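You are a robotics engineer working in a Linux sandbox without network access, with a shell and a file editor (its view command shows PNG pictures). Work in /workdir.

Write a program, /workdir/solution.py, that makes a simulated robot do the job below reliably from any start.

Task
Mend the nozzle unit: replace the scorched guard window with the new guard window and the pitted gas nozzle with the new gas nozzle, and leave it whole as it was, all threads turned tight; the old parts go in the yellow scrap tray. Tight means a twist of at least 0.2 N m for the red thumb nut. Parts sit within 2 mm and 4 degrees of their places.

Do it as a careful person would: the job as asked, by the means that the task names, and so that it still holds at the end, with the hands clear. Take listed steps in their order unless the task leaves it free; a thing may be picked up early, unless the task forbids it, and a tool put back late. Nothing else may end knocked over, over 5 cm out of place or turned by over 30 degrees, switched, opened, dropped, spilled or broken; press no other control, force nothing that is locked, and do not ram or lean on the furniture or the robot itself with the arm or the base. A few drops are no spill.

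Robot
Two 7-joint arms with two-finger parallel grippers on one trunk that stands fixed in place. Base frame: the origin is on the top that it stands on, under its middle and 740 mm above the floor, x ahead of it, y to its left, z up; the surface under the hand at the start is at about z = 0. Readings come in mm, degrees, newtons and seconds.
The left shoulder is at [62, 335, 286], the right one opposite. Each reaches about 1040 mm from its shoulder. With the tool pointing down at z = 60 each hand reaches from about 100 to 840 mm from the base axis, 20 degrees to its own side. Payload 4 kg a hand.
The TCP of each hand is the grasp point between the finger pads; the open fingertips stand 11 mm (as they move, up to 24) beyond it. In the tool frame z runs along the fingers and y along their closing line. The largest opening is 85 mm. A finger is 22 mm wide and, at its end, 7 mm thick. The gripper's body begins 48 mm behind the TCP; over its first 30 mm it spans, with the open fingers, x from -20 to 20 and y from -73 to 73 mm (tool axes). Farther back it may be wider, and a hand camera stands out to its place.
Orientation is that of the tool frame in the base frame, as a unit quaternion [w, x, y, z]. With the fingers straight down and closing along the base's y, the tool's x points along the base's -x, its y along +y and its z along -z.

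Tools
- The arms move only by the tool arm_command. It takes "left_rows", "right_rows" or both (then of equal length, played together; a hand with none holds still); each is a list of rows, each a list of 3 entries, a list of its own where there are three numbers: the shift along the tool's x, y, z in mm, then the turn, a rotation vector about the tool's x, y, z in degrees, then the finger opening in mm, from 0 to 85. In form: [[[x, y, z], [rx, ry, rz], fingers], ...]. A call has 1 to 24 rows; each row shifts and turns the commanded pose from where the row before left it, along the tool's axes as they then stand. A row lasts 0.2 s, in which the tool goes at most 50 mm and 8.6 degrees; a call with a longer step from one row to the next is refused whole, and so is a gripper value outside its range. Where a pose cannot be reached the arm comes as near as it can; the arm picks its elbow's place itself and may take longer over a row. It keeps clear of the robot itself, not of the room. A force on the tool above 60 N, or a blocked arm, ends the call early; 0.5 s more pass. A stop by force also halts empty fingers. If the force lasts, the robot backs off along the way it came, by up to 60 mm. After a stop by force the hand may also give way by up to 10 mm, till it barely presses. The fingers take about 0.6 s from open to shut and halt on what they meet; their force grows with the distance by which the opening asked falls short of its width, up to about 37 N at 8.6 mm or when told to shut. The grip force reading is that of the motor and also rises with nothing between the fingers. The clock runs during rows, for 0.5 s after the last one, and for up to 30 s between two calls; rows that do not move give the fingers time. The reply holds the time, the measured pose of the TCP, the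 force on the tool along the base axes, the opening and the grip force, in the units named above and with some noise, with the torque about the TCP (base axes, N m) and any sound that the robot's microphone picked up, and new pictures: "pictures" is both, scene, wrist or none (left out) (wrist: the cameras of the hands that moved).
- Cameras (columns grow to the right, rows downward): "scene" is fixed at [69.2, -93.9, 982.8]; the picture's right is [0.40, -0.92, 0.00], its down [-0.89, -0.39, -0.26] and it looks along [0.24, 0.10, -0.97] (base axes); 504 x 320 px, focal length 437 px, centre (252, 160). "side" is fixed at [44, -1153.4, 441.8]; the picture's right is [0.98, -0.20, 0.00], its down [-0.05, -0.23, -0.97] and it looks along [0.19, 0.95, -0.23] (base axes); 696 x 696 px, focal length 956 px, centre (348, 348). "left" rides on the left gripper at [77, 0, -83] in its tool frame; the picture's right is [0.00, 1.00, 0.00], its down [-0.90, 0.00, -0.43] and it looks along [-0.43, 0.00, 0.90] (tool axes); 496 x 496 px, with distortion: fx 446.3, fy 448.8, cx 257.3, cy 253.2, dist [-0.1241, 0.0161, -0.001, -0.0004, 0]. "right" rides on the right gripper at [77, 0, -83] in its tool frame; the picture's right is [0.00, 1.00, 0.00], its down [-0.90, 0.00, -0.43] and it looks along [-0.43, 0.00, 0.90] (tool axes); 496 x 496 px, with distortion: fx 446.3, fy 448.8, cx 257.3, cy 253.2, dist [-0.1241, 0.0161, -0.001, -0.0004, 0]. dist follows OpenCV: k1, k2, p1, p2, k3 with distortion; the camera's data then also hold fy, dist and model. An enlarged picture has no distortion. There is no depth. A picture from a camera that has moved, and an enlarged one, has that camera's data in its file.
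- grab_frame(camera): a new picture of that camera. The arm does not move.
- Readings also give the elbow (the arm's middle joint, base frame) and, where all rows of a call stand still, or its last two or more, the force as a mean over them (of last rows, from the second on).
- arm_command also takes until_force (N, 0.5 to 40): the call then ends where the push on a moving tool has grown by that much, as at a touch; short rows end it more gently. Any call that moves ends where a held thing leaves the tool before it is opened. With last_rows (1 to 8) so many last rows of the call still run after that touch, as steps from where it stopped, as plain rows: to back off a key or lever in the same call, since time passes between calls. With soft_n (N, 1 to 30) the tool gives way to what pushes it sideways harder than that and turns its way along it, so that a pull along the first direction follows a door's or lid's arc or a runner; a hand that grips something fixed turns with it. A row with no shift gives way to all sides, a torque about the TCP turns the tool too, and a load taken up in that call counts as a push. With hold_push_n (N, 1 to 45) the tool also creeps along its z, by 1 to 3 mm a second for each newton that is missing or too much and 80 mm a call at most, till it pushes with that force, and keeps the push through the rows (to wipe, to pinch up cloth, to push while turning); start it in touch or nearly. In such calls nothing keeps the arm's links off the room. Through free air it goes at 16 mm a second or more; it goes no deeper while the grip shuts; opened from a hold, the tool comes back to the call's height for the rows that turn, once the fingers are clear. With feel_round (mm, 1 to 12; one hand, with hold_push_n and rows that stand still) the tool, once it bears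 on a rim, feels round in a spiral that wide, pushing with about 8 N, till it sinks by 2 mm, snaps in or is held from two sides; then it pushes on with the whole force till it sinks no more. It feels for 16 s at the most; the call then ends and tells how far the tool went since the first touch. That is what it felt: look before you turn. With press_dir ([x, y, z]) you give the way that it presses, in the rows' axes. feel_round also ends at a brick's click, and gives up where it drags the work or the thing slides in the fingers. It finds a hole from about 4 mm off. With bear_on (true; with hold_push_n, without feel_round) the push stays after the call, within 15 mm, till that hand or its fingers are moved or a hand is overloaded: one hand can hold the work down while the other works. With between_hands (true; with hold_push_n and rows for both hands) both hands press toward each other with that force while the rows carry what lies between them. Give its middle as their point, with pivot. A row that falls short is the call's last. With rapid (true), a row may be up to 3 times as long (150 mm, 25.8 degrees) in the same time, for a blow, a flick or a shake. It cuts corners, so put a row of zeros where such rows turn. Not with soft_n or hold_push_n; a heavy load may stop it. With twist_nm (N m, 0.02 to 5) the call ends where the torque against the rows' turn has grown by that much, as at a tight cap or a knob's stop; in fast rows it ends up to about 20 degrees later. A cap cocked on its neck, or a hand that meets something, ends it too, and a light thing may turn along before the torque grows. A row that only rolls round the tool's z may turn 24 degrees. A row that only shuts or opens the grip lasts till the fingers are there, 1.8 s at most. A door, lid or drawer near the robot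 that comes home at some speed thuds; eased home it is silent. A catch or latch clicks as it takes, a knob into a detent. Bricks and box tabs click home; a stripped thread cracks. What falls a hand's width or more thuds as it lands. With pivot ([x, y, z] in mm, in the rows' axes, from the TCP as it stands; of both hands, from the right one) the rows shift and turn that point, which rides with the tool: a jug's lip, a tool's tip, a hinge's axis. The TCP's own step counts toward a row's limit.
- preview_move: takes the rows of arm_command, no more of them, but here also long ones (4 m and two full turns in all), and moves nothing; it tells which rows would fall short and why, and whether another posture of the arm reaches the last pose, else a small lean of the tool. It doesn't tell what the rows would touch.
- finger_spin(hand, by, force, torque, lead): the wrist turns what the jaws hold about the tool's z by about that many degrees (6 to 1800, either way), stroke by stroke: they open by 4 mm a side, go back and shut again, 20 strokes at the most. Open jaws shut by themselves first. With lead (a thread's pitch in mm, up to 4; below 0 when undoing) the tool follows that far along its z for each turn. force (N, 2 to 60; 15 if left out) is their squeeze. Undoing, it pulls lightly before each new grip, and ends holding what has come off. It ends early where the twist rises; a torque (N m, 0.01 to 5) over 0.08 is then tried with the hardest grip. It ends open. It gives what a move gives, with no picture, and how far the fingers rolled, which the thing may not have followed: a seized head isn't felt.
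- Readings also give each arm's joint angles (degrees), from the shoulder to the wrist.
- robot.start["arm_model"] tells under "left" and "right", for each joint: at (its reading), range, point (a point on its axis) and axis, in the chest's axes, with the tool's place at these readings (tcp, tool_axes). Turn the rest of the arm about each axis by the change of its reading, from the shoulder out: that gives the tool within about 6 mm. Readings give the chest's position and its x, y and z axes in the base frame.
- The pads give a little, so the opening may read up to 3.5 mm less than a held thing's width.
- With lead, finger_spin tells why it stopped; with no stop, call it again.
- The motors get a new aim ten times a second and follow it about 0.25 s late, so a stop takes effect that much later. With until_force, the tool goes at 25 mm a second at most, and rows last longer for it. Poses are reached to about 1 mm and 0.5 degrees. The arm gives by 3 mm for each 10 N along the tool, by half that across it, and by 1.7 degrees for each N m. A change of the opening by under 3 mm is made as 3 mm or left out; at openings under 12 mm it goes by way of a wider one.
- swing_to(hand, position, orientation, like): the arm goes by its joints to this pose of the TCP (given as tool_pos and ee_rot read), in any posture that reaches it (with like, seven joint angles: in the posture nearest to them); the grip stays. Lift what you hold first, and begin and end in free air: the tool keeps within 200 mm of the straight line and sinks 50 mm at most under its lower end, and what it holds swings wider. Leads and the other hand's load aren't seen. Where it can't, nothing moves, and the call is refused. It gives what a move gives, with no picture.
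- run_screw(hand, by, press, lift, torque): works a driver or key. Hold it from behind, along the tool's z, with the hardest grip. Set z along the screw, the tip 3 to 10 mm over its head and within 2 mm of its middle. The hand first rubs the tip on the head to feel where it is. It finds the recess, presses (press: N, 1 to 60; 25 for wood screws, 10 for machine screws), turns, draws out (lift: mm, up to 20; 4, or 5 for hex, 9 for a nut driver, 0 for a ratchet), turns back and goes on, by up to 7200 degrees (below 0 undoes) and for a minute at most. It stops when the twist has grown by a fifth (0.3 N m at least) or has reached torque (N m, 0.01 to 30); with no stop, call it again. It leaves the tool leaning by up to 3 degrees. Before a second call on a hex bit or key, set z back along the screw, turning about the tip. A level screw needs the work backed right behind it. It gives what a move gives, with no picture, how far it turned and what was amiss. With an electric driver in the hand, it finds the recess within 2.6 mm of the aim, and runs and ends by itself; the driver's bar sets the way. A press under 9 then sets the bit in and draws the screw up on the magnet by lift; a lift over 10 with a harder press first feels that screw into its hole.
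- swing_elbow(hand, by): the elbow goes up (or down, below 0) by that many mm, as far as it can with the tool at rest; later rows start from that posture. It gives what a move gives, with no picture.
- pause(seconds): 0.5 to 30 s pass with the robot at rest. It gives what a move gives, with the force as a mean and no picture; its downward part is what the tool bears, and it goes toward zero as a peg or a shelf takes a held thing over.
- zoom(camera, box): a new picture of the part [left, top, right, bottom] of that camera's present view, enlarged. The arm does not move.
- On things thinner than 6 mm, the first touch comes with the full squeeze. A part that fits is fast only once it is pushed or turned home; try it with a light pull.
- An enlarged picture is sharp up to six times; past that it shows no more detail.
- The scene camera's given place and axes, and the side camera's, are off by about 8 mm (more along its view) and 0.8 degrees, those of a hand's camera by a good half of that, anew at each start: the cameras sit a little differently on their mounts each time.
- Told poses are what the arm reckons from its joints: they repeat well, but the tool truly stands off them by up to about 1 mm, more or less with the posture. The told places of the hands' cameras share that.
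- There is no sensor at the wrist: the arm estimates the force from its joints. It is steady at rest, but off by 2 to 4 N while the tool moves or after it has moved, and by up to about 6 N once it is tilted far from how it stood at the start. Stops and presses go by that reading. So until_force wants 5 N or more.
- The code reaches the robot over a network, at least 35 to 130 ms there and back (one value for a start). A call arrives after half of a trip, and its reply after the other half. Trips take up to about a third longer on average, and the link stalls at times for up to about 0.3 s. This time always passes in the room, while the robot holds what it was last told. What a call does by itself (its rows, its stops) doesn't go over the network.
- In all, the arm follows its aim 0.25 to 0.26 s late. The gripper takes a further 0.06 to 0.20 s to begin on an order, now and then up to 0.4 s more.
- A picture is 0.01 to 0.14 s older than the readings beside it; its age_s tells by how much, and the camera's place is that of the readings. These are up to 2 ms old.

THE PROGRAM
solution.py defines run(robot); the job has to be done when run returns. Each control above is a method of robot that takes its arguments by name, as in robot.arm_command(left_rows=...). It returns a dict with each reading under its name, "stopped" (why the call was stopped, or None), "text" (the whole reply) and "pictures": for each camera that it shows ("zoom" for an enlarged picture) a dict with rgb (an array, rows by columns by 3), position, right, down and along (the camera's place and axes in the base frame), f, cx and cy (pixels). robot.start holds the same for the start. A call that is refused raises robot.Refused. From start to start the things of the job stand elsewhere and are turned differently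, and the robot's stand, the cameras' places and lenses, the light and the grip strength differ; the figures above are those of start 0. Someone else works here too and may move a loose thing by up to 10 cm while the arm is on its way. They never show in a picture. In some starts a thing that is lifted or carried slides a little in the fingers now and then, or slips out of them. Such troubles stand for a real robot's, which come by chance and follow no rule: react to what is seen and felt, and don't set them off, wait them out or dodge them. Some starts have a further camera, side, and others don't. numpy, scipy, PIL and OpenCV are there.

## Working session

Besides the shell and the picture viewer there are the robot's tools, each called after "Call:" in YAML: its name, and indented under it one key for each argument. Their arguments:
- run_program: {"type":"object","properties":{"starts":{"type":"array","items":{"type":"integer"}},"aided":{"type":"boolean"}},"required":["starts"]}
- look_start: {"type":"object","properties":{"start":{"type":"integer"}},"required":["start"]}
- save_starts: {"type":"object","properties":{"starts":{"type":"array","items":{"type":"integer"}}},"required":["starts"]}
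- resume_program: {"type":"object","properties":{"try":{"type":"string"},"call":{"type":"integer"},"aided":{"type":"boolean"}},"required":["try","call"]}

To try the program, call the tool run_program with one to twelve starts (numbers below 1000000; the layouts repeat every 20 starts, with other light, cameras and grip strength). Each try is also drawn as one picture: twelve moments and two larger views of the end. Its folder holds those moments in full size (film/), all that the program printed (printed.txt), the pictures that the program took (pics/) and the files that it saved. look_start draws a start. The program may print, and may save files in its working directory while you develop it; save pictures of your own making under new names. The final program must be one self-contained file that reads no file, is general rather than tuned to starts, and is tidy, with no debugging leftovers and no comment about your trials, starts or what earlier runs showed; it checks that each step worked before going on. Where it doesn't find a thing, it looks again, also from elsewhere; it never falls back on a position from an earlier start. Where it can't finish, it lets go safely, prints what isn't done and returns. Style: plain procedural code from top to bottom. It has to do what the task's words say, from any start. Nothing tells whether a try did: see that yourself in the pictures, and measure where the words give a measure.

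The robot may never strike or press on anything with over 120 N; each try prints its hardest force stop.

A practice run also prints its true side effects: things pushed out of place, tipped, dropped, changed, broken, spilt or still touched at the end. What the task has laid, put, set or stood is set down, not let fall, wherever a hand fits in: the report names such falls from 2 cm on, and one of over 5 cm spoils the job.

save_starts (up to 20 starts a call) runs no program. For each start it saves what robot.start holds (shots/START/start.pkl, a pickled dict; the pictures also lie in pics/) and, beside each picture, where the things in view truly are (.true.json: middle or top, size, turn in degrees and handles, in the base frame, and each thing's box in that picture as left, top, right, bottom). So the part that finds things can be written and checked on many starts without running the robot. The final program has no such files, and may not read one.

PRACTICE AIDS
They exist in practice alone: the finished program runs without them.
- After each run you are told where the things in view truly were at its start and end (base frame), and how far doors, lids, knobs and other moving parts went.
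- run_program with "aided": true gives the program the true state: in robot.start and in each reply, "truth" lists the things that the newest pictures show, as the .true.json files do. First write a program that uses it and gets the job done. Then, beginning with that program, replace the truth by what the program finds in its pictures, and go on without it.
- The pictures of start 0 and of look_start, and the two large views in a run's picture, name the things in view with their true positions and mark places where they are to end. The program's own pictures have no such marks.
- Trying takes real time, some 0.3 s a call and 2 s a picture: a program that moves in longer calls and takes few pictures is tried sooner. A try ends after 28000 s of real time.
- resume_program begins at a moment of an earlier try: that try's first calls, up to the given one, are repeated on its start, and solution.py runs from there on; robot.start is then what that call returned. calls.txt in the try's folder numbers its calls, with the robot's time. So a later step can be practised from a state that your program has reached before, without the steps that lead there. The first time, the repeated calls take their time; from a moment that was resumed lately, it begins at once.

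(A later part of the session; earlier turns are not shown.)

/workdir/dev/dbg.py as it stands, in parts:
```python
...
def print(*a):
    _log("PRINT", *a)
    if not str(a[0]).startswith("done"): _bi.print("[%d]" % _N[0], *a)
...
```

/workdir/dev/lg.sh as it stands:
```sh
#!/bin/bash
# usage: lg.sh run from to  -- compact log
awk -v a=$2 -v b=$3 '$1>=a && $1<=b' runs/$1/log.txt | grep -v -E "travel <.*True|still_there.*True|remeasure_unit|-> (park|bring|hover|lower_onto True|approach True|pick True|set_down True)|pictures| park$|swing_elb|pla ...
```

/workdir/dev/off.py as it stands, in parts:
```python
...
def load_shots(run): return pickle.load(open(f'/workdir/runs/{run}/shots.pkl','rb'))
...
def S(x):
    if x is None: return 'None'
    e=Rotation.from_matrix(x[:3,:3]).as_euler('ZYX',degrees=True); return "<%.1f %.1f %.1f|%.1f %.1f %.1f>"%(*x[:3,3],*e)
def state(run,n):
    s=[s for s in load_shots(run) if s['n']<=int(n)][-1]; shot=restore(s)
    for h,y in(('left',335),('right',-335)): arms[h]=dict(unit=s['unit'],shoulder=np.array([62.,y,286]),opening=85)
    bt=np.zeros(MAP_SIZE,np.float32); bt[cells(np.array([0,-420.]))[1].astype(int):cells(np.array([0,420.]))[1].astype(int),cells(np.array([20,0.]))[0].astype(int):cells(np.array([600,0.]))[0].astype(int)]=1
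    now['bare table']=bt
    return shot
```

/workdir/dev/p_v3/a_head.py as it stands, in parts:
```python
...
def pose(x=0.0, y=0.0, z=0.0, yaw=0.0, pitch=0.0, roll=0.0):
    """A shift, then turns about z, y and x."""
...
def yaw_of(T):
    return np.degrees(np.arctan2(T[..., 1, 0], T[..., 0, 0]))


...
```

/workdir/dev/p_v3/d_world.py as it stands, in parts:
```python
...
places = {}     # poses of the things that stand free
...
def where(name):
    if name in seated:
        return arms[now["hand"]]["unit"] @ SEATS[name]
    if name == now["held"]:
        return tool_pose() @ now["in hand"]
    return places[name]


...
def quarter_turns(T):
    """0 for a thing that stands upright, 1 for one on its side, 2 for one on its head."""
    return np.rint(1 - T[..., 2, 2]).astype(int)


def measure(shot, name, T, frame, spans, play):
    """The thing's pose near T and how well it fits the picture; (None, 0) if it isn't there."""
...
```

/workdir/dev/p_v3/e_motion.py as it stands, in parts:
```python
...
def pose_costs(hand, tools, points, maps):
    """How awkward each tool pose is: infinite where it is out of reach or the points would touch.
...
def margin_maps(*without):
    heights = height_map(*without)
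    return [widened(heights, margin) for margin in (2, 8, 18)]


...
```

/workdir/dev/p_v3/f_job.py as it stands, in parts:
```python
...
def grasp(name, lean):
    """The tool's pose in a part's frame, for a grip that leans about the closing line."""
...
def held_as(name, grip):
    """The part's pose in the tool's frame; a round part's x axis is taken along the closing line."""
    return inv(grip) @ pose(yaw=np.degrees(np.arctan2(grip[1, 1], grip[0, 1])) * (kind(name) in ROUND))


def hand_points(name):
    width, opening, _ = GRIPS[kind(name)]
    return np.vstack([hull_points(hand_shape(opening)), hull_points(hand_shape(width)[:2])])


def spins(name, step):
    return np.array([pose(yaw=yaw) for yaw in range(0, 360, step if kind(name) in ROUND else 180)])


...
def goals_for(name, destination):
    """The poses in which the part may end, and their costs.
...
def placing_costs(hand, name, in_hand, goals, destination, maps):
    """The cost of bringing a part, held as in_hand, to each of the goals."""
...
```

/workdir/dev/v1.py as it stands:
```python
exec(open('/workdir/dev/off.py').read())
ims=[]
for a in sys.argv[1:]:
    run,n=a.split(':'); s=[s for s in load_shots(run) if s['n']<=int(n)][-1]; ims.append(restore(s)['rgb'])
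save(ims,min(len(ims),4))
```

```bash
cd /workdir && cat dev/off.py; cat > dev/t21.py <<'EOF'
# block: right against flipped hypothesis
exec(open('/workdir/dev/off.py').read())
import os
for run in sys.argv[1:]:
  for d in sorted(glob.glob(f'/workdir/runs/{run}_start*')):
    run_=os.path.basename(d); out=[]
    for s in load_shots(run_):
        tr=[t for t in s['truth'].get('cross jet block',[]) if 'centre' in t]
        if 'block' not in s['places'] or not tr or abs(tr[0]['centre'][2]-13)>1.5: continue
        t=tr[0]
        if np.linalg.norm(s['places']['block'][:2,3]-t['centre'][:2])>8 or np.linalg.norm(s['tool'][:2,3]-t['centre'][:2])>70: continue
        shot=state(run_,s['n']); T=pose(*t['centre'][:2],0,t['yaw']); F=T@pose(z=26,roll=180)
        if t['tilt']>90: T,F=F,T
        m=[measure(shot,'block',X,pose(*X[:3,3],yaw=yaw_of(X)),(3,3,0,2,0,0),(20,20,0,10,0,0))[1] for X in (T,F)]
        out.append('%s%d:%.2f%+.2f'%('i' if t['tilt']>90 else '',s['tool'][2,3],m[0],m[0]-m[1]))
    print(run_,' '.join(out[:14]))
EOF
python3 dev/t21.py 017 011 2>&1 | cut -c1-260
```

```text
import sys,pickle,json,glob,time
exec(''.join(open(f).read() for f in sorted(glob.glob('/workdir/dev/p/*.py'))))
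from PIL import Image
np.set_printoptions(precision=2,suppress=True,linewidth=200)
def load_pic(path):
    d=json.load(open(path[:-4]+'.json')); d['rgb']=np.array(Image.open(path).convert('RGB')); return d
def load_shots(run): return pickle.load(open(f'/workdir/runs/{run}/shots.pkl','rb'))
def restore(s):
    p=dict(s['pic']); p['rgb']=cv2.imdecode(p['rgb'],-1); shot=make_shot(p,s['T']); shot.update(rgb=p['rgb'],tool=s['tool'],fingers=[(hand_shape(max(s['opening'],0))[:6],s['tool'])])
    places.clear(); places.update(s['places']); seated[:]=s['seated']; now.update({'hand':s['hand'],'held':s['held'],'in hand':s['in_hand']}); arms[s['hand']]=dict(unit=s['unit'])
    T=s['tool']; now['reply']={s['hand']+'_tool_pos':T[:3,3],s['hand']+'_ee_rot':np.roll(Rotation.from_matrix(T[:3,:3]).as_quat(),1),s['hand']+'_opening':s['opening']}
    return shot
def draw(shot,pts=None,s=1,col=(0,255,0),im=None):
    if im is None: im=cv2.resize(shot['rgb'],None,fx=s,fy=s,interpolation=cv2.INTER_CUBIC)
    if pts is not None:
        for u,v in project(shot,pts): cv2.circle(im,(int(round((u+.5)*s-.5)),int(round((v+.5)*s-.5))),int(s>1.5),col,-1)
    return im
def save(ims,cols,out='/workdir/dev/a.png'):
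    ims=list(ims)
    while len(ims)%cols: ims.append(ims[0]*0)
    Image.fromarray(np.vstack([np.hstack(ims[i:i+cols]) for i in range(0,len(ims),cols)])).save(out)
def S(x):
    if x is None: return 'None'
    e=Rotation.from_matrix(x[:3,:3]).as_euler('ZYX',degrees=True); return "<%.1f %.1f %.1f|%.1f %.1f %.1f>"%(*x[:3,3],*e)
def state(run,n):
    s=[s for s in load_shots(run) if s['n']<=int(n)][-1]; shot=restore(s)
    for h,y in(('left',335),('right',-335)): arms[h]=dict(unit=s['unit'],shoulder=np.array([62.,y,286]),opening=85)
    bt=np.zeros(MAP_SIZE,np.float32); bt[cells(np.array([0,-420.]))[1].astype(int):cells(np.array([0,420.]))[1].astype(int),cells(np.array([20,0.]))[0].astype(int):cells(np.array([600,0.]))[0].astype(int)]=1
    now['bare table']=bt
    return shot
017_start0 239:1.59+0.21 91:1.46+0.18 54:1.36+0.13 26:1.33+0.14 101:1.52+0.21 240:1.53+0.20 241:1.59+0.23 239:1.53+0.16 91:1.51+0.18 53:1.43+0.16 26:1.35+0.15 240:1.59+0.21 93:1.50+0.20 54:1.45+0.20
017_start11 238:1.49+0.19 93:1.54+0.26 57:1.51+0.20 24:1.15-0.00 100:1.54+0.30 242:1.58+0.21 241:1.58+0.20 91:1.44+0.13 53:1.37+0.10 25:1.31+0.11 91:1.45+0.14 54:1.36+0.09 26:1.31+0.11
017_start14 103:1.55+0.26 238:1.54+0.19 239:1.53+0.14 241:1.56+0.22 94:1.52+0.23 44:1.39+0.34 27:1.39+1.39 42:1.42+1.42 90:1.54+0.27 54:1.52+0.24 26:1.41+0.21
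017_start16 i92:1.40+0.09 i56:1.47+0.01 i26:1.42+0.05 108:1.52+0.25 113:1.49+0.19 92:1.52+0.20 56:1.40+0.15 27:1.42+0.17 103:1.48+0.16 240:1.53+0.16 240:1.56+0.16 240:1.59+0.22 94:1.51+0.23 54:1.51+0.28
017_start3 91:1.50+0.20 54:1.38+0.12 25:1.33+0.07 101:1.53+0.21 238:1.59+0.20 240:1.59+0.21 91:1.50+0.19 53:1.42+0.13 26:1.30+0.07 91:1.50+0.20 54:1.46+0.14 25:1.39+0.14
017_start4 102:1.55+0.26 239:1.59+0.20 240:1.56+0.21 91:1.54+0.27 54:1.47+0.24 25:1.36+0.19 91:1.40+0.19 54:1.37+0.15 26:1.22+0.04
017_start7 91:1.46+0.16 53:1.44+0.16 26:1.34+0.13 103:1.46+0.15 239:1.59+0.21 240:1.59+0.21 91:1.48+0.16 55:1.41+0.15 25:1.28+0.08 i238:1.55+0.13 i240:1.57+0.12 i240:1.57+0.13 i240:1.55+0.11 i240:1.55+0.13
017_start9 90:1.53+0.22 56:1.43+0.15 27:1.36+0.17 103:1.53+0.24 240:1.57+0.20 239:1.58+0.22 240:1.59+0.24
011_start12 102:1.52+0.21 92:1.49+0.20 54:1.41+0.15 26:1.39+0.18
011_start15 102:1.46+0.16 90:1.43+0.16 54:1.44+0.12 26:1.35+0.09
011_start16 102:1.49+0.20 92:1.49+0.24 53:1.45+0.22 26:1.34+0.15
011_start17 103:1.47+0.17 91:1.52+0.20 54:1.41+0.11 26:1.38+0.12
011_start18 103:1.53+0.23 92:1.53+0.27 56:1.38+0.16 27:1.26+0.11
011_start19 102:1.47+0.19 91:1.52+0.22 53:1.40+0.12 26:1.31+0.09
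011_start4 102:1.49+0.20 92:1.51+0.23 54:1.43+0.22 25:1.37+0.17
011_start5 103:1.52+0.19 91:1.51+0.17 56:1.38+0.12 26:1.22+0.09
011_start6 103:1.59+0.26 92:1.59+0.26 56:1.55+0.25 27:1.44+0.18
011_start7 102:1.48+0.21 91:1.47+0.17 53:1.42+0.14 26:1.34+0.13
011_start8 102:1.51+0.26 92:1.52+0.25 54:1.54+0.26 25:1.45+0.25
011_start9 101:1.47+0.22 89:1.51+0.23 54:1.42+0.17 25:1.32+0.13
```

```bash
cd /workdir && dev/lg.sh 017_start9 365 369 150 | grep -E "measure shot new window -> \(<" | head -20; python3 dev/v1.py 017_start9:361 017_start9:369 017_start7:459
```

```text
365 measure shot new window -> (<88.9 166.4 -0.0|-140.1 0.0 -0.0>,1.41) ERR [-1.1 0.4 -0. ] yaw 0.0 tilt 180 raw 0.81 
365 measure shot new window -> (<87.2 165.9 -0.0|-140.1 0.0 -0.0>,1.37) ERR [-2.8 -0.1 -0. ] yaw 0.0 tilt 180 raw 0.81 
365 measure shot new window -> (<88.5 165.3 0.0|-140.1 -0.0 0.0>,1.32) ERR [-1.5 -0.7 0. ] yaw 0.0 tilt 180 raw 0.72 
365 measure shot new window -> (<255.0 80.6 6.0|-140.1 0.0 -0.0>,1.27) ERR [165. -85.4 6. ] yaw 0.0 tilt 180 raw 0.84 
365 measure shot new window -> (<253.5 175.6 6.0|-140.1 0.0 0.0>,1.10) ERR [163.5 9.6 6. ] yaw 0.0 tilt 180 raw 0.92 
365 measure shot new window -> (<253.9 84.4 6.0|-140.1 0.0 -0.0>,1.32) ERR [163.9 -81.6 6. ] yaw 0.0 tilt 180 raw 0.86 
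365 measure shot new window -> (<247.4 76.5 65.9|-140.1 0.3 0.2>,0.99) ERR [157.3 -89.5 65.9] yaw 0.0 tilt 180 raw 0.73 
365 measure shot new window -> (<169.0 -129.5 21.0|-89.8 0.0 90.0>,1.23) ERR [ 72. -295.5 14. ] yaw 0.0 tilt 180 raw 0.63 
365 measure shot new window -> (<178.5 -110.9 21.0|-177.7 -0.0 90.0>,1.55) ERR [ 88.2 -269.9 14. ] yaw 0.0 tilt 180 raw 0.95 
365 measure shot new window -> (<168.8 -133.9 21.0|-87.6 -0.0 90.0>,1.17) ERR [ 71.8 -300.2 14. ] yaw 0.0 tilt 180 raw 0.57 
365 measure shot new window -> (<170.0 -166.0 21.0|-89.5 -0.0 90.0>,1.17) ERR [ 73. -332. 14.] yaw 0.0 tilt 180 raw 0.57 
365 measure shot new window -> (<260.5 -213.3 25.0|-58.0 0.0 90.0>,1.07) ERR [ 164.5 -383. 18. ] yaw 0.0 tilt 180 raw 0.47 
365 measure shot new window -> (<242.0 -173.5 25.0|-63.7 -0.0 90.0>,1.19) ERR [ 145.7 -342.6 18. ] yaw 0.0 tilt 180 raw 0.59 
365 measure shot new window -> (<254.6 84.1 27.0|-121.0 0.0 90.0>,1.48) ERR [158.6 -78.3 20. ] yaw 0.0 tilt 180 raw 0.88 
365 measure shot new window -> (<247.1 169.1 27.0|-94.3 0.0 90.0>,1.45) ERR [150.1 3.6 20. ] yaw 0.0 tilt 180 raw 1.00 
365 measure shot new window -> (<250.2 72.2 27.0|-119.4 0.0 90.0>,1.41) ERR [154.1 -90.3 20. ] yaw 0.0 tilt 180 raw 0.81 
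365 measure shot new window -> (<255.3 60.5 87.1|166.9 0.1 91.3>,1.19) ERR [166.9 -98.7 79.9] yaw 0.0 tilt 180 raw 0.82 
365 measure shot new window -> (<254.9 106.0 87.0|-92.9 -0.1 93.2>,1.29) ERR [157.9 -59.6 79.6] yaw 0.0 tilt 180 raw 1.00 
365 measure shot new window -> (<711.5 548.5 21.0|131.0 -0.0 -90.0>,1.31) ERR [616.2 377.9 14. ] yaw 0.0 tilt 180 raw 0.71 
365 measure shot new window -> (<92.0 156.7 21.0|-177.9 0.0 -90.0>,1.27) ERR [ 2.3 -16.3 14. ] yaw 0.0 tilt 180 raw 0.79 
```

View /workdir/dev/a.png

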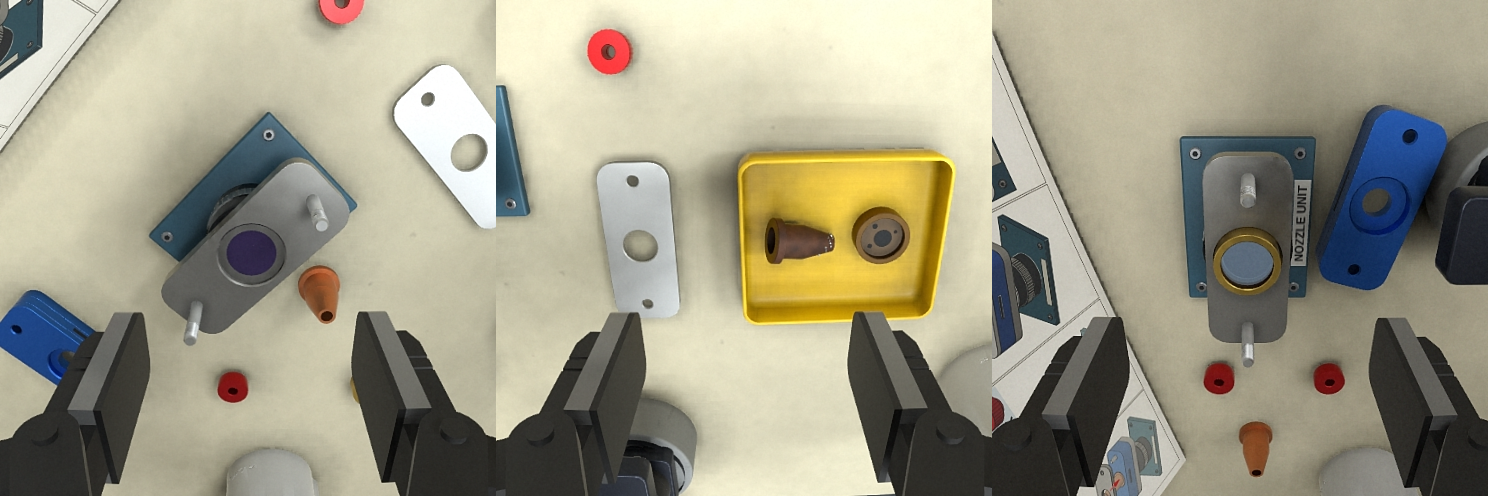

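```bash
cd /workdir && cat > dev/t22.py <<'EOF'
# merits of hand-camera measures at unusual rests, true against false, from logs
import re,glob,sys,collections,numpy as np
D=collections.defaultdict(list)
for d in sorted(sum([glob.glob(f'/workdir/runs/{r}_start*') for r in sys.argv[1:]],[])):
    L=open(d+'/log.txt').read().split('\n'); scene=False; ms={}
    for l in L:
        if '* grab_frame' in l: scene=True
        elif re.search(r'\* [LR] ',l): scene=False
        m=re.search(r'measure shot (.*) -> \((<.*>),(\S+)\)',l)
        if m: ms[m[2]]=float(m[3])
        m=re.search(r'spot shot (.*) -> True (<\S+ \S+ \S+\|(\S+) (\S+) (\S+)>)ERR \[(.*)\] yaw \S+ tilt (\S+)',l)
        if m and not scene and m[2] in ms:
            e=np.linalg.norm(np.array(m[6].split(),float)); tilt=np.degrees(np.arccos(np.cos(np.radians(float(m[4])))*np.cos(np.radians(float(m[5])))))
            D[(m[1].replace('first ','').replace('second ',''),'usual' if tilt<45 else 'other','ok' if e<6 else 'BAD')].append(ms[m[2]])
for k in sorted(D): v=np.sort(D[k]); print(k,len(v),v[:7],v[-4:])
EOF
python3 dev/t22.py 014 015 016 017
cat > /tmp/t.py <<'EOF'
exec(open('/workdir/dev/off.py').read())
shot=state('017_start11',572); name='new nozzle'; print(S(places[name]))
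T=where(name); maps=margin_maps(name); goals,gc=goals_for(name,'aside'); q=quarter_turns(goals)
print('goal costs',[gc[q==k].min() for k in (0,1)])
for lean in (-50,50,90,-90):
  for hand in arms:
    grasps=spins(name,10)@grasp(name,lean); tools=T@grasps; c=pose_costs(hand,tools,hand_points(name),maps); c[np.abs(tools[:,2,1])>.36]=np.inf; k=c.argmin()
    pl=placing_costs(hand,name,held_as(name,grasps[k]),goals,'aside',maps)
    print(lean,hand,c.min(),S(tools[k]),[np.min((gc+pl)[q==j]) for j in (0,1)])
EOF
python3 /tmp/t.py
```

```text
<347.4 -185.3 17.9|-40.0 0.0 -101.3>
goal costs [np.float64(45.0), np.float64(645.0)]
-50 right inf <356.3 -152.2 11.6|9.4 8.6 82.7> [np.float64(67.72600956617308), np.float64(inf)]
-50 left inf <356.3 -152.2 11.6|9.4 8.6 82.7> [np.float64(67.97529970619487), np.float64(inf)]
50 right inf <378.4 -170.7 11.6|-89.4 -8.6 82.7> [np.float64(inf), np.float64(668.3985716703945)]
50 left inf <378.4 -170.7 11.6|-89.4 -8.6 82.7> [np.float64(inf), np.float64(723.0873248957495)]
90 right 24.75976097949706 <364.2 -170.3 32.3|-130.0 -11.3 170.0> [np.float64(inf), np.float64(647.688726346944)]
90 left 9.671198237644976 <361.7 -168.2 32.5|-130.0 -11.3 -180.0> [np.float64(inf), np.float64(648.8316873703307)]
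-90 right 0.8818771409653215 <364.2 -170.3 32.3|50.0 11.3 -170.0> [np.float64(inf), np.float64(645.7073813775843)]
-90 left 7.799869574220499 <361.7 -168.2 32.5|50.0 11.3 180.0> [np.float64(inf), np.float64(645.244773722934)]
```

```bash
cd /workdir; ls; ls dev dev/p; wc -l dev/p/*; cat dev/p/a_head* dev/p/b_shapes*
```

```text
dev
pics
runs
shots
solution.py
start0
dev:
a.png
b.png
build.py
cal.pkl
cov.py
dbg.py
e1.py
e2.py
e3.py
e4.py
e5.py
ed.py
ev.py
fake.py
inj.py
inj_b.py
inj_n.py
inj_r.py
lg.sh
lib0.py
lib1.py
mk.py
mont.py
off.py
p
p_v1
p_v2
p_v3
scenes0.png
scenes1.png
sk.sh
summ.py
t1.py
t10.py
t11.py
t12.py
t13.py
t14.py
t15.py
t16.py
t17.py
t18.py
t19.py
t2.py
t20.py
t21.py
t22.py
t2b.py
t2c.py
t3.py
t4.py
t5.py
t6.py
t7.py
t8.py
t9.py
v1.py
view.py

dev/p:
a_head.py
b_shapes.py
c_vision.py
d_world.py
e_motion.py
f_job.py
   59 dev/p/a_head.py
  135 dev/p/b_shapes.py
  180 dev/p/c_vision.py
  167 dev/p/d_world.py
  359 dev/p/e_motion.py
  553 dev/p/f_job.py
 1453 total
"""Mend the nozzle unit: new guard window, new gas nozzle, old ones into the scrap tray.

Lengths are in mm, angles in degrees, poses are 4 x 4 matrices in the base frame.
Things are found by colour, measured by fitting their edges in the hand cameras,
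and moved with whichever hand reaches them with room to spare.
"""
from contextlib import suppress
from itertools import combinations, product

import cv2
import numpy as np
from scipy.optimize import least_squares
from scipy.spatial.transform import Rotation


# ---------------------------------------------------------------- poses

def pose(x=0.0, y=0.0, z=0.0, yaw=0.0, pitch=0.0, roll=0.0):
    """A shift, then turns about z, y and x."""
    (cz, cy, cx), (sz, sy, sx) = (f(np.radians([yaw, pitch, roll])) for f in (np.cos, np.sin))
    return np.array([[cz * cy, cz * sy * sx - sz * cx, cz * sy * cx + sz * sx, x],
                     [sz * cy, sz * sy * sx + cz * cx, sz * sy * cx - cz * sx, y],
                     [-sy, cy * sx, cy * cx, z],
                     [0.0, 0.0, 0.0, 1.0]])


inv = np.linalg.inv


def apply(T, points):
    """Points moved by one pose, or by each of a stack of poses."""
    return points @ np.swapaxes(T[..., :3, :3], -1, -2) + T[..., None, :3, 3]


def wrap(angle):
    return (angle + 180.0) % 360.0 - 180.0


def yaw_of(T):
    return np.degrees(np.arctan2(T[..., 1, 0], T[..., 0, 0]))


def angle_between(a, b):
    return np.degrees(np.arccos(np.clip(np.sum(a * b, axis=-1), -1.0, 1.0)))


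def unit_length(v):
    return v / (np.linalg.norm(v, axis=-1, keepdims=True) + 1e-9)


def distance(A, B):
    return np.linalg.norm(A[:3, 3] - B[:3, 3])


def turn_between(A, B):
    """The rotation vector that turns A into B, in A's axes."""
    return Rotation.from_matrix(A[:3, :3].T @ B[:3, :3]).as_rotvec(degrees=True)


# ---------------------------------------------------------------- shapes

def prism(z0, z1, r, r_top=None, size=None, at=(0, 0), hole=False, rims="tb"):
    """A cylinder, a cone or, with size, a box with corner radius r; rims names its sharp edges."""
    half = (0.0, 0.0) if size is None else (size[0] / 2 - r, size[1] / 2 - r)
    return dict(z=(z0, z1), r=(r, r if r_top is None else r_top), half=half, at=at,
                hole=hole, rims=rims)


def box(x0, x1, y0, y1, z0, z1, rims=""):
    return prism(z0, z1, 0.5, size=(abs(x1 - x0), abs(y1 - y0)),
                 at=((x0 + x1) / 2, (y0 + y1) / 2), rims=rims)


STUDS = ((-52, 0), (52, 0))
STUD_TOP = 106.0
# Each shape begins with its widest prism; holes follow what they are cut from.
SHAPES = {
    "nut": [prism(5, 16, 13.5), prism(0, 5, 8, rims="b"), prism(0, 16, 4.3, hole=True)],
    "window": [prism(0, 14, 21), prism(0, 4.5, 17, hole=True, rims="b"), prism(9.5, 14, 17, hole=True, rims="t")],
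    "pane": [prism(5, 12, 16)],
    "nozzle": [prism(0, 6, 17), prism(6, 26, 13, rims="b"), prism(26, 48, 13, 6.5, rims="t"),
               prism(0, 48, 4.3, hole=True, rims="t"), prism(0, 26, 10.5, hole=True, rims="b")],
    "retainer": [prism(0, 6, 14, size=(132, 54)), prism(0, 6, 14, hole=True)]
                + [prism(0, 6, 4.8, at=at, hole=True, rims="t") for at in STUDS],
    "block": [prism(0, 26, 14, size=(132, 54)), prism(20, 26, 17.9, hole=True, rims="t"),
              prism(10, 20, 10.8, hole=True), prism(0, 10, 21.8, hole=True, rims="b")]
             + [prism(0, 26, 4.8, at=at, hole=True) for at in STUDS],
    "stand": [prism(0, 6, 0.5, size=(130, 96), rims="t"), prism(6, 56, 30, rims=""),
              prism(54, 66, 14, size=(132, 54)), prism(62, 66, 21.8, hole=True, rims="t")]
             + [prism(66, STUD_TOP, 4, at=at, rims="") for at in STUDS],
    "tray": [prism(0, 30, 9, 12, size=(144, 124)), prism(4, 30, 9, size=(144, 124), hole=True, rims="t")],
    "leaflet": [prism(0, 2, 0.5, size=(420, 297), rims="t")],
}
HEIGHTS = {"nut": 16, "window": 14, "nozzle": 48, "block": 26, "retainer": 6}
# For each kind of part: width between the pads, opening to pass over it, fingertips' height over its foot.
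GRIPS = {"nut": (27, 38, 3.3), "window": (42, 56, 5.5), "nozzle": (26, 44, 8.0),
         "block": (54, 68, 6.0), "retainer": (54, 68, 1.2)}
# The ways in which a thing can rest on a level face, the usual one first.
RESTS = {
    "nut": [pose(), pose(0, 9, 13.5, roll=90), pose(0, -9, 13.5, roll=-90), pose(z=16, roll=180)],
    "window": [pose(), pose(0, 7, 21, roll=90), pose(0, -7, 21, roll=-90)],
    "nozzle": [pose(), pose(0, 20, 17.85, roll=101.3), pose(0, -20, 17.85, roll=-101.3)],
    "block": [pose(), pose(-13, 0, 66, pitch=90), pose(13, 0, 66, pitch=-90), pose(z=26, roll=180),
              pose(0, 13, 27, roll=90), pose(0, -13, 27, roll=-90)],
    "retainer": [pose()], "tray": [pose()], "leaflet": [pose(z=132.5, roll=63)],
}
# Some ways in which a fallen plate can lean on something.
LEANS = [pose(z=66 * abs(np.sin(np.radians(a))), pitch=a) for a in (-28, -12, 12, 28)]
LEANS += [pose(z=27 * abs(np.sin(np.radians(a))), roll=a) for a in (-32, -15, 15, 32)]

# Bounds on log(red / green), log(blue / green) and log brightness, all relative to the table top.
COLOURS = {
    "table": ((-0.05, -0.07, -0.9), (0.05, 0.06, 0.6)),
    "red": ((0.6, -0.3, -9.0), (9.0, 0.5, 9.0)),
    "blue": ((-9.0, 0.38, -9.0), (-0.3, 9.0, 9.0)),
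    "white": ((-0.14, 0.065, -1.0), (0.04, 0.25, 9.0)),
    "copper": ((0.2, -0.7, -1.25), (0.85, 0.12, 9.0)),
    "brass": ((-0.12, -1.2, -1.0), (0.24, -0.1, 9.0)),
    "glass": ((-0.27, 0.17, -0.7), (-0.1, 0.35, 0.0)),
    "yellow": ((-0.05, -9.0, -9.0), (0.33, -0.3, 9.0)),
    "burnt": ((0.04, -9.0, -9.0), (0.55, 0.14, -0.75)),
    "brown": ((0.06, -9.0, -9.0), (0.5, 0.08, -0.45)),
}


def fingertip(opening):
    """How far the fingertips stand beyond the TCP."""
    return 24.2 - 57.15 * (1 - np.sqrt(1 - ((opening / 2 - 6) / 57.15) ** 2))


def hand_shape(opening):
    tip, y = fingertip(opening), opening / 2
    shape = [box(-11, 11, s * y, s * (y + 7), tip - 38, tip) for s in (-1, 1)]
    shape += [box(-11, 11, s * (y + 7), s * (y + 14), tip - 38, tip - 6) for s in (-1, 1)]
    shape += [box(-18, 18, s * y, s * (y + 33), tip - 62, tip - 38) for s in (-1, 1)]
    return shape + [box(-20, 20, -73, 73, -85, -48), prism(-340, -60, 48, rims=""),
                    box(55, 102, -18, 18, -115, -68), box(-64, -40, -18, 18, -122, -78),
                    box(40, 87, -47, 47, -162, -133)]


def outline(part, level, step):
    """Evenly spaced points round the lower (0) or upper (1) rim of a prism."""
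    turn = np.radians(np.repeat([0, 90, 180, 270], 10) + np.tile(np.linspace(0, 90, 10), 4))
    corners = np.repeat([[1, 1], [-1, 1], [-1, -1], [1, -1]], 10, axis=0) * part["half"]
    line = part["at"] + corners + part["r"][level] * np.c_[np.cos(turn), np.sin(turn)]
    line = np.vstack([line, line[:1]])
    along = np.r_[0, np.cumsum(np.linalg.norm(np.diff(line, axis=0), axis=1))]
    s = np.linspace(0, along[-1], max(16, int(along[-1] / step)), endpoint=False)
    return np.c_[np.interp(s, along, line[:, 0]), np.interp(s, along, line[:, 1]),
                 np.full(len(s), float(part["z"][level]))]


def inside(shape, points, skin=0.0):
    """Which points lie in the shape, deeper than skin."""
    solid = np.zeros(points.shape[:-1], bool)
    for part in shape:
        (z0, z1), (r0, r1) = part["z"], part["r"]
        depth = -skin if part["hole"] else skin
        layer = (points[..., 2] > z0 + min(depth, 0)) & (points[..., 2] < z1 - min(depth, 0))
        p = points[layer]
        out = np.maximum(np.abs(p[:, :2] - part["at"]) - part["half"], 0)
        layer[layer] = np.hypot(*out.T) < r0 + (r1 - r0) * (p[:, 2] - z0) / (z1 - z0) - depth
        solid = solid & ~layer if part["hole"] else solid | layer
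    return solid


def filling(shape, count):
    """Up to count points strewn through the shape."""
    rims = np.vstack([outline(part, level, 10) for part in shape for level in (0, 1)])
    points = np.random.default_rng(0).uniform(rims.min(axis=0), rims.max(axis=0), (8 * count, 3))
    return points[inside(shape, points)][:count]


def sharp_edges(shape, eye, step):
    """Points and directions along a shape's rims, and along its outline as seen from eye."""
    points, directions = [], []
    for part in shape:
        for level in (0, 1):
            if "bt"[level] in part["rims"]:
                rim = outline(part, level, step)
                points.append(rim)
                directions.append(np.roll(rim, -1, axis=0) - np.roll(rim, 1, axis=0))
        (z0, z1), (r0, r1) = part["z"], part["r"]
        towards = eye[:2] - part["at"]
        cosine = (r0 + (r1 - r0) * (eye[2] - z0) / (z1 - z0)) / (np.hypot(*towards) + 1e-6)
        if part["rims"] and not part["hole"] and not any(part["half"]) and abs(cosine) < 1:
            for turn in np.arctan2(towards[1], towards[0]) + np.array([-1, 1]) * np.arccos(cosine):
                ends = np.c_[part["at"] + np.outer([r0, r1], [np.cos(turn), np.sin(turn)]), [z0, z1]]
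                share = np.linspace(0.1, 0.9, max(2, int((z1 - z0) / step)))[:, None]
                points.append(ends[0] + share * (ends[1] - ends[0]))
                directions.append(np.repeat([ends[1] - ends[0]], len(share), axis=0))
    return np.vstack(points), unit_length(np.vstack(directions))
```

```bash
cd /workdir; cat dev/p/c_vision*
```

```text
# ---------------------------------------------------------------- pictures

def camera_pose(picture):
    T = pose(*picture["position"])
    T[:3, :3] = Rotation.from_matrix(np.c_[picture["right"], picture["down"], picture["along"]]).as_matrix()
    return T


def make_shot(picture, T):
    """A picture taken from pose T, with the maps that the searches and fits work on."""
    rgb = picture["rgb"].astype(np.float32)
    soft = cv2.GaussianBlur(np.log(rgb + 30), (0, 0), 0.8)
    gx, gy = (cv2.Sobel(soft, -1, dx, 1 - dx) / 8 for dx in (1, 0))
    energy = (gx * gx + gy * gy).sum(axis=2)
    faint = float(np.clip(3 * np.sqrt(np.median(energy)), 0.02, 0.04))
    grain = np.dstack([(gx * gx - gy * gy).sum(axis=2), 2 * (gx * gy).sum(axis=2)])
    grain = cv2.GaussianBlur(grain / (energy[..., None] + 4 * faint ** 2), (0, 0), 1.0)
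    red, green, blue = np.moveaxis(np.log(cv2.GaussianBlur(rgb, (0, 0), 0.8) + 12), 2, 0)
    tint = np.dstack([red - green, blue - green, (red + green + blue) / 3])
    beige = tint[cv2.inRange(tint, (-0.1, -0.3, 4.4), (0.16, -0.07, 5.6)) > 0]
    table = np.median(beige, axis=0) if len(beige) > 2000 else np.float32([0.04, -0.14, 5.15])
    return dict(T=T, f=np.array([picture["f"], picture.get("fy", picture["f"])]),
                c=np.array([picture["cx"], picture["cy"]]), dist=picture.get("dist", np.zeros(5)),
                size=np.array(rgb.shape[1::-1]), soft=soft, faint=faint, grain=grain,
                tint=tint - table, fingers=[])


def project(shot, points):
    q = (points - shot["T"][:3, 3]) @ shot["T"][:3, :3]
    x, y = (np.clip(q[..., k] / np.maximum(q[..., 2], 1e-3), -1.2, 1.2) for k in (0, 1))
    k1, k2, p1, p2, k3 = shot["dist"]
    r2 = x * x + y * y
    gain = 1 + r2 * (k1 + r2 * (k2 + r2 * k3))
    return shot["c"] + shot["f"] * np.stack([x * gain + 2 * p1 * x * y + p2 * (r2 + 2 * x * x),
                                             y * gain + 2 * p2 * x * y + p1 * (r2 + 2 * y * y)], axis=-1)


def in_picture(shot, uv):
    return np.all((uv > 4) & (uv < shot["size"] - 5), axis=-1)


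def pixels(image, uv):
    index = np.rint(uv).astype(int)
    return image[np.clip(index[..., 1], 0, image.shape[0] - 1), np.clip(index[..., 0], 0, image.shape[1] - 1)]


def fill(image, uv, value):
    cv2.fillConvexPoly(image, cv2.convexHull(np.rint(uv).astype(np.int32)), float(value))


def in_sight(shot, points, bodies):
    """Which points the camera sees past the bodies, a list of (shape, pose)."""
    seen = in_picture(shot, project(shot, points))
    rays = shot["T"][:3, 3] - points[seen]
    steps = np.r_[0.7, 1.5, np.arange(3.0, 60, 2.5), np.arange(60.0, 280, 5)]
    steps = np.minimum(steps, np.linalg.norm(rays, axis=1)[:, None] - 40)
    samples = points[seen, None] + unit_length(rays)[:, None] * steps[..., None]
    hidden = np.zeros(len(rays), bool)
    for shape, T in bodies:
        hidden |= inside(shape, apply(inv(T), samples), skin=0.1).any(axis=1)
    seen[seen] = ~hidden
    return seen


def visible_edges(shot, bodies, others):
    """The points on the bodies' edges that are in sight, and their normals in the picture."""
    eye = shot["T"][:3, 3]
    points, directions = [], []
    for shape, T in bodies:
        step = np.clip(np.linalg.norm(eye - T[:3, 3]) / 70, 1.5, 5)
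        p, d = sharp_edges(shape, apply(inv(T), eye[None])[0], step)
        points.append(apply(T, p))
        directions.append(d @ T[:3, :3].T)
    points, directions = np.vstack(points), np.vstack(directions)
    seen = in_sight(shot, points, bodies + others)
    points, directions = points[seen], directions[seen]
    along = unit_length(project(shot, points + 0.2 * directions) - project(shot, points))
    return points, along[:, ::-1] * [1, -1]


def edge_scores(shot, points, normals, moves):
    """How well the edge points lie on like-running picture edges after each of the moves."""
    doubled = np.c_[normals[:, 0] ** 2 - normals[:, 1] ** 2, 2 * normals[:, 0] * normals[:, 1]]
    grain = pixels(shot["grain"], project(shot, apply(moves, points)))
    return (grain * doubled).sum(axis=-1).mean(axis=-1)


def edge_offsets(shot, uv, normals, reach):
    """Pixels along each normal to the nearest clear edge, and that edge's weight."""
    s = np.arange(-reach - 1.0, reach + 1.01, 0.5)
    grid = (uv[:, None] + normals[:, None] * s[:, None]).astype(np.float32)
    profile = cv2.remap(shot["soft"], grid, None, cv2.INTER_LINEAR, borderMode=cv2.BORDER_REPLICATE)
    slope = np.linalg.norm(profile[:, 2:] - profile[:, :-2], axis=2)
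    before, here, after, s = slope[:, :-2], slope[:, 1:-1], slope[:, 2:], s[2:-2]
    merit = np.sqrt(here) * ((here >= before) & (here > after)) * np.exp(-(s / reach) ** 2)
    best = np.arange(len(uv)), merit.argmax(axis=1)
    shift = 0.25 * (after - before)[best] / np.maximum((2 * here - before - after)[best], 1e-6)
    weight = np.clip(here[best] / shot["faint"] - 0.5, 0, 1) * (merit[best] > 0)
    return s[best[1]] + np.clip(shift, -0.25, 0.25), weight


def fit_edges(shot, bodies, others, frame, spans, play):
    """The rigid move that lays the bodies' edges on the picture's, and the share of them that fit.

    Moves are x, y, z, yaw, pitch, roll in frame. They are tried on a grid within
    spans first, then refined; play is how far each is likely to be off."""
    points, normals = visible_edges(shot, bodies, others)
    if len(points) < 25:
        return np.eye(4), 0.0
    back = inv(frame)
    uv = project(shot, points)
    nudges = np.array([frame @ pose(*row) @ back for row in 0.01 * np.eye(6)])
    shifts = (project(shot, apply(nudges, points)) - uv) / 0.01
    steps = 2.5 / (np.sqrt(((shifts * normals).sum(axis=2) ** 2).mean(axis=1) * 2) + 1e-6)
    axes = [np.linspace(-span, span, 2 * int(np.ceil(span / step)) + 1) for span, step in zip(spans, steps)]
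    grid = np.stack(np.meshgrid(*axes), axis=-1).reshape(-1, 6)
    moves = np.tile(np.eye(4), (len(grid), 1, 1))
    moves[:, :3, :3] = Rotation.from_euler("ZYX", grid[:, 3:], degrees=True).as_matrix()
    moves[:, :3, 3] = grid[:, :3]
    few = slice(None, None, 1 + len(points) // 200)
    scores = np.concatenate([edge_scores(shot, points[few], normals[few], frame @ moves[k:k + 2000] @ back)
                             for k in range(0, len(moves), 2000)])
    x = grid[np.argmax(scores - 0.02 * ((grid / (np.array(spans) + 1e-6)) ** 2).sum(axis=1))]
    stiffness = 9.0 / np.maximum(play, 1e-3) ** 2
    for reach in (4, 3, 2.5, 2.5):
        move = frame @ pose(*x) @ back
        if reach != 2.5:
            points, normals = visible_edges(shot, [(shape, move @ T) for shape, T in bodies], others)
            if len(points) < 25:
                return np.eye(4), 0.0
            points = apply(inv(move), points)
        uv = project(shot, apply(move, points))
        offset, weight = edge_offsets(shot, uv, normals, reach)
        nudges = np.array([frame @ pose(*(x + row)) @ back for row in 0.01 * np.eye(6)])
        J = ((project(shot, apply(nudges, points)) - uv) * normals).sum(axis=2).T / 0.01
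        change = np.zeros(6)
        for _ in range(5):
            w = weight / (1 + ((offset - J @ change) / (0.3 * reach)) ** 2) ** 2
            change = np.linalg.solve(J.T * w @ J + np.diag(stiffness), J.T * w @ offset - stiffness * x)
        x = x + change
    return frame @ pose(*x) @ back, float(np.mean(weight * (np.abs(offset - J @ change) < 1.5)))


def colour_map(shot, colours):
    """1 where the picture has one of the named colours, else 0."""
    return np.any([cv2.inRange(shot["tint"], *COLOURS[colour]) for colour in colours.split()], axis=0).astype(np.float32)


def colour_hits(shot, shape, colour, ground, rest, yaws, centre, radius, others):
    """The poses, turned from rest and within radius of centre, that best cover the colour, with scores.

    Round the shape there should be the ground colour or, with none given, any but its own."""
    unknown = np.ones(shot["size"][::-1], np.uint8)
    unknown[1:-1, 1:-1] = 0
    for other, T in others:
        for part in other:
            rims = apply(T, np.vstack([outline(part, level, 20) for level in (0, 1)]))
            if not part["hole"]:
                fill(unknown, project(shot, rims), 1)
    match = colour_map(shot, colour) * (1 - unknown)
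    alien = (1 - colour_map(shot, ground)) * (1 - unknown) if ground else match
    step = np.clip(shape[0]["half"][0] / 15 + 2.5, 2.5, 12)
    span = np.arange(-radius, radius + step, step)
    grid = np.stack(np.meshgrid(centre[0] + span, centre[1] + span, [0.0]), axis=-1)[:, :, 0]
    body = apply(rest, filling(shape, 120))
    ring = apply(rest, outline(dict(shape[0], r=np.add(shape[0]["r"], 1.5 * step)), 1, 2.5 * step))
    spots = grid[cv2.blur(pixels(match, project(shot, grid + body.mean(axis=0))), (11, 11)) > 0.1]
    scores = np.zeros((len(spots), len(yaws)))
    for k, yaw in enumerate(yaws):
        for points, evidence in ((body, match + 0.4 * unknown), (ring, -0.3 * match - 0.5 * alien - 0.15 * unknown)):
            uv = project(shot, apply(pose(yaw=yaw), points) + spots[:, None])
            scores[:, k] += pixels(evidence, uv).mean(axis=1)
    hits = []
    while len(hits) < 12 and scores.size and scores.max() > 0.25:
        best, k = np.unravel_index(scores.argmax(), scores.shape)
        hits.append((pose(*spots[best], yaw=yaws[k]) @ rest, scores[best, k]))
        scores[np.linalg.norm(spots - spots[best], axis=1) < 5 * step] = 0
    return hits
```

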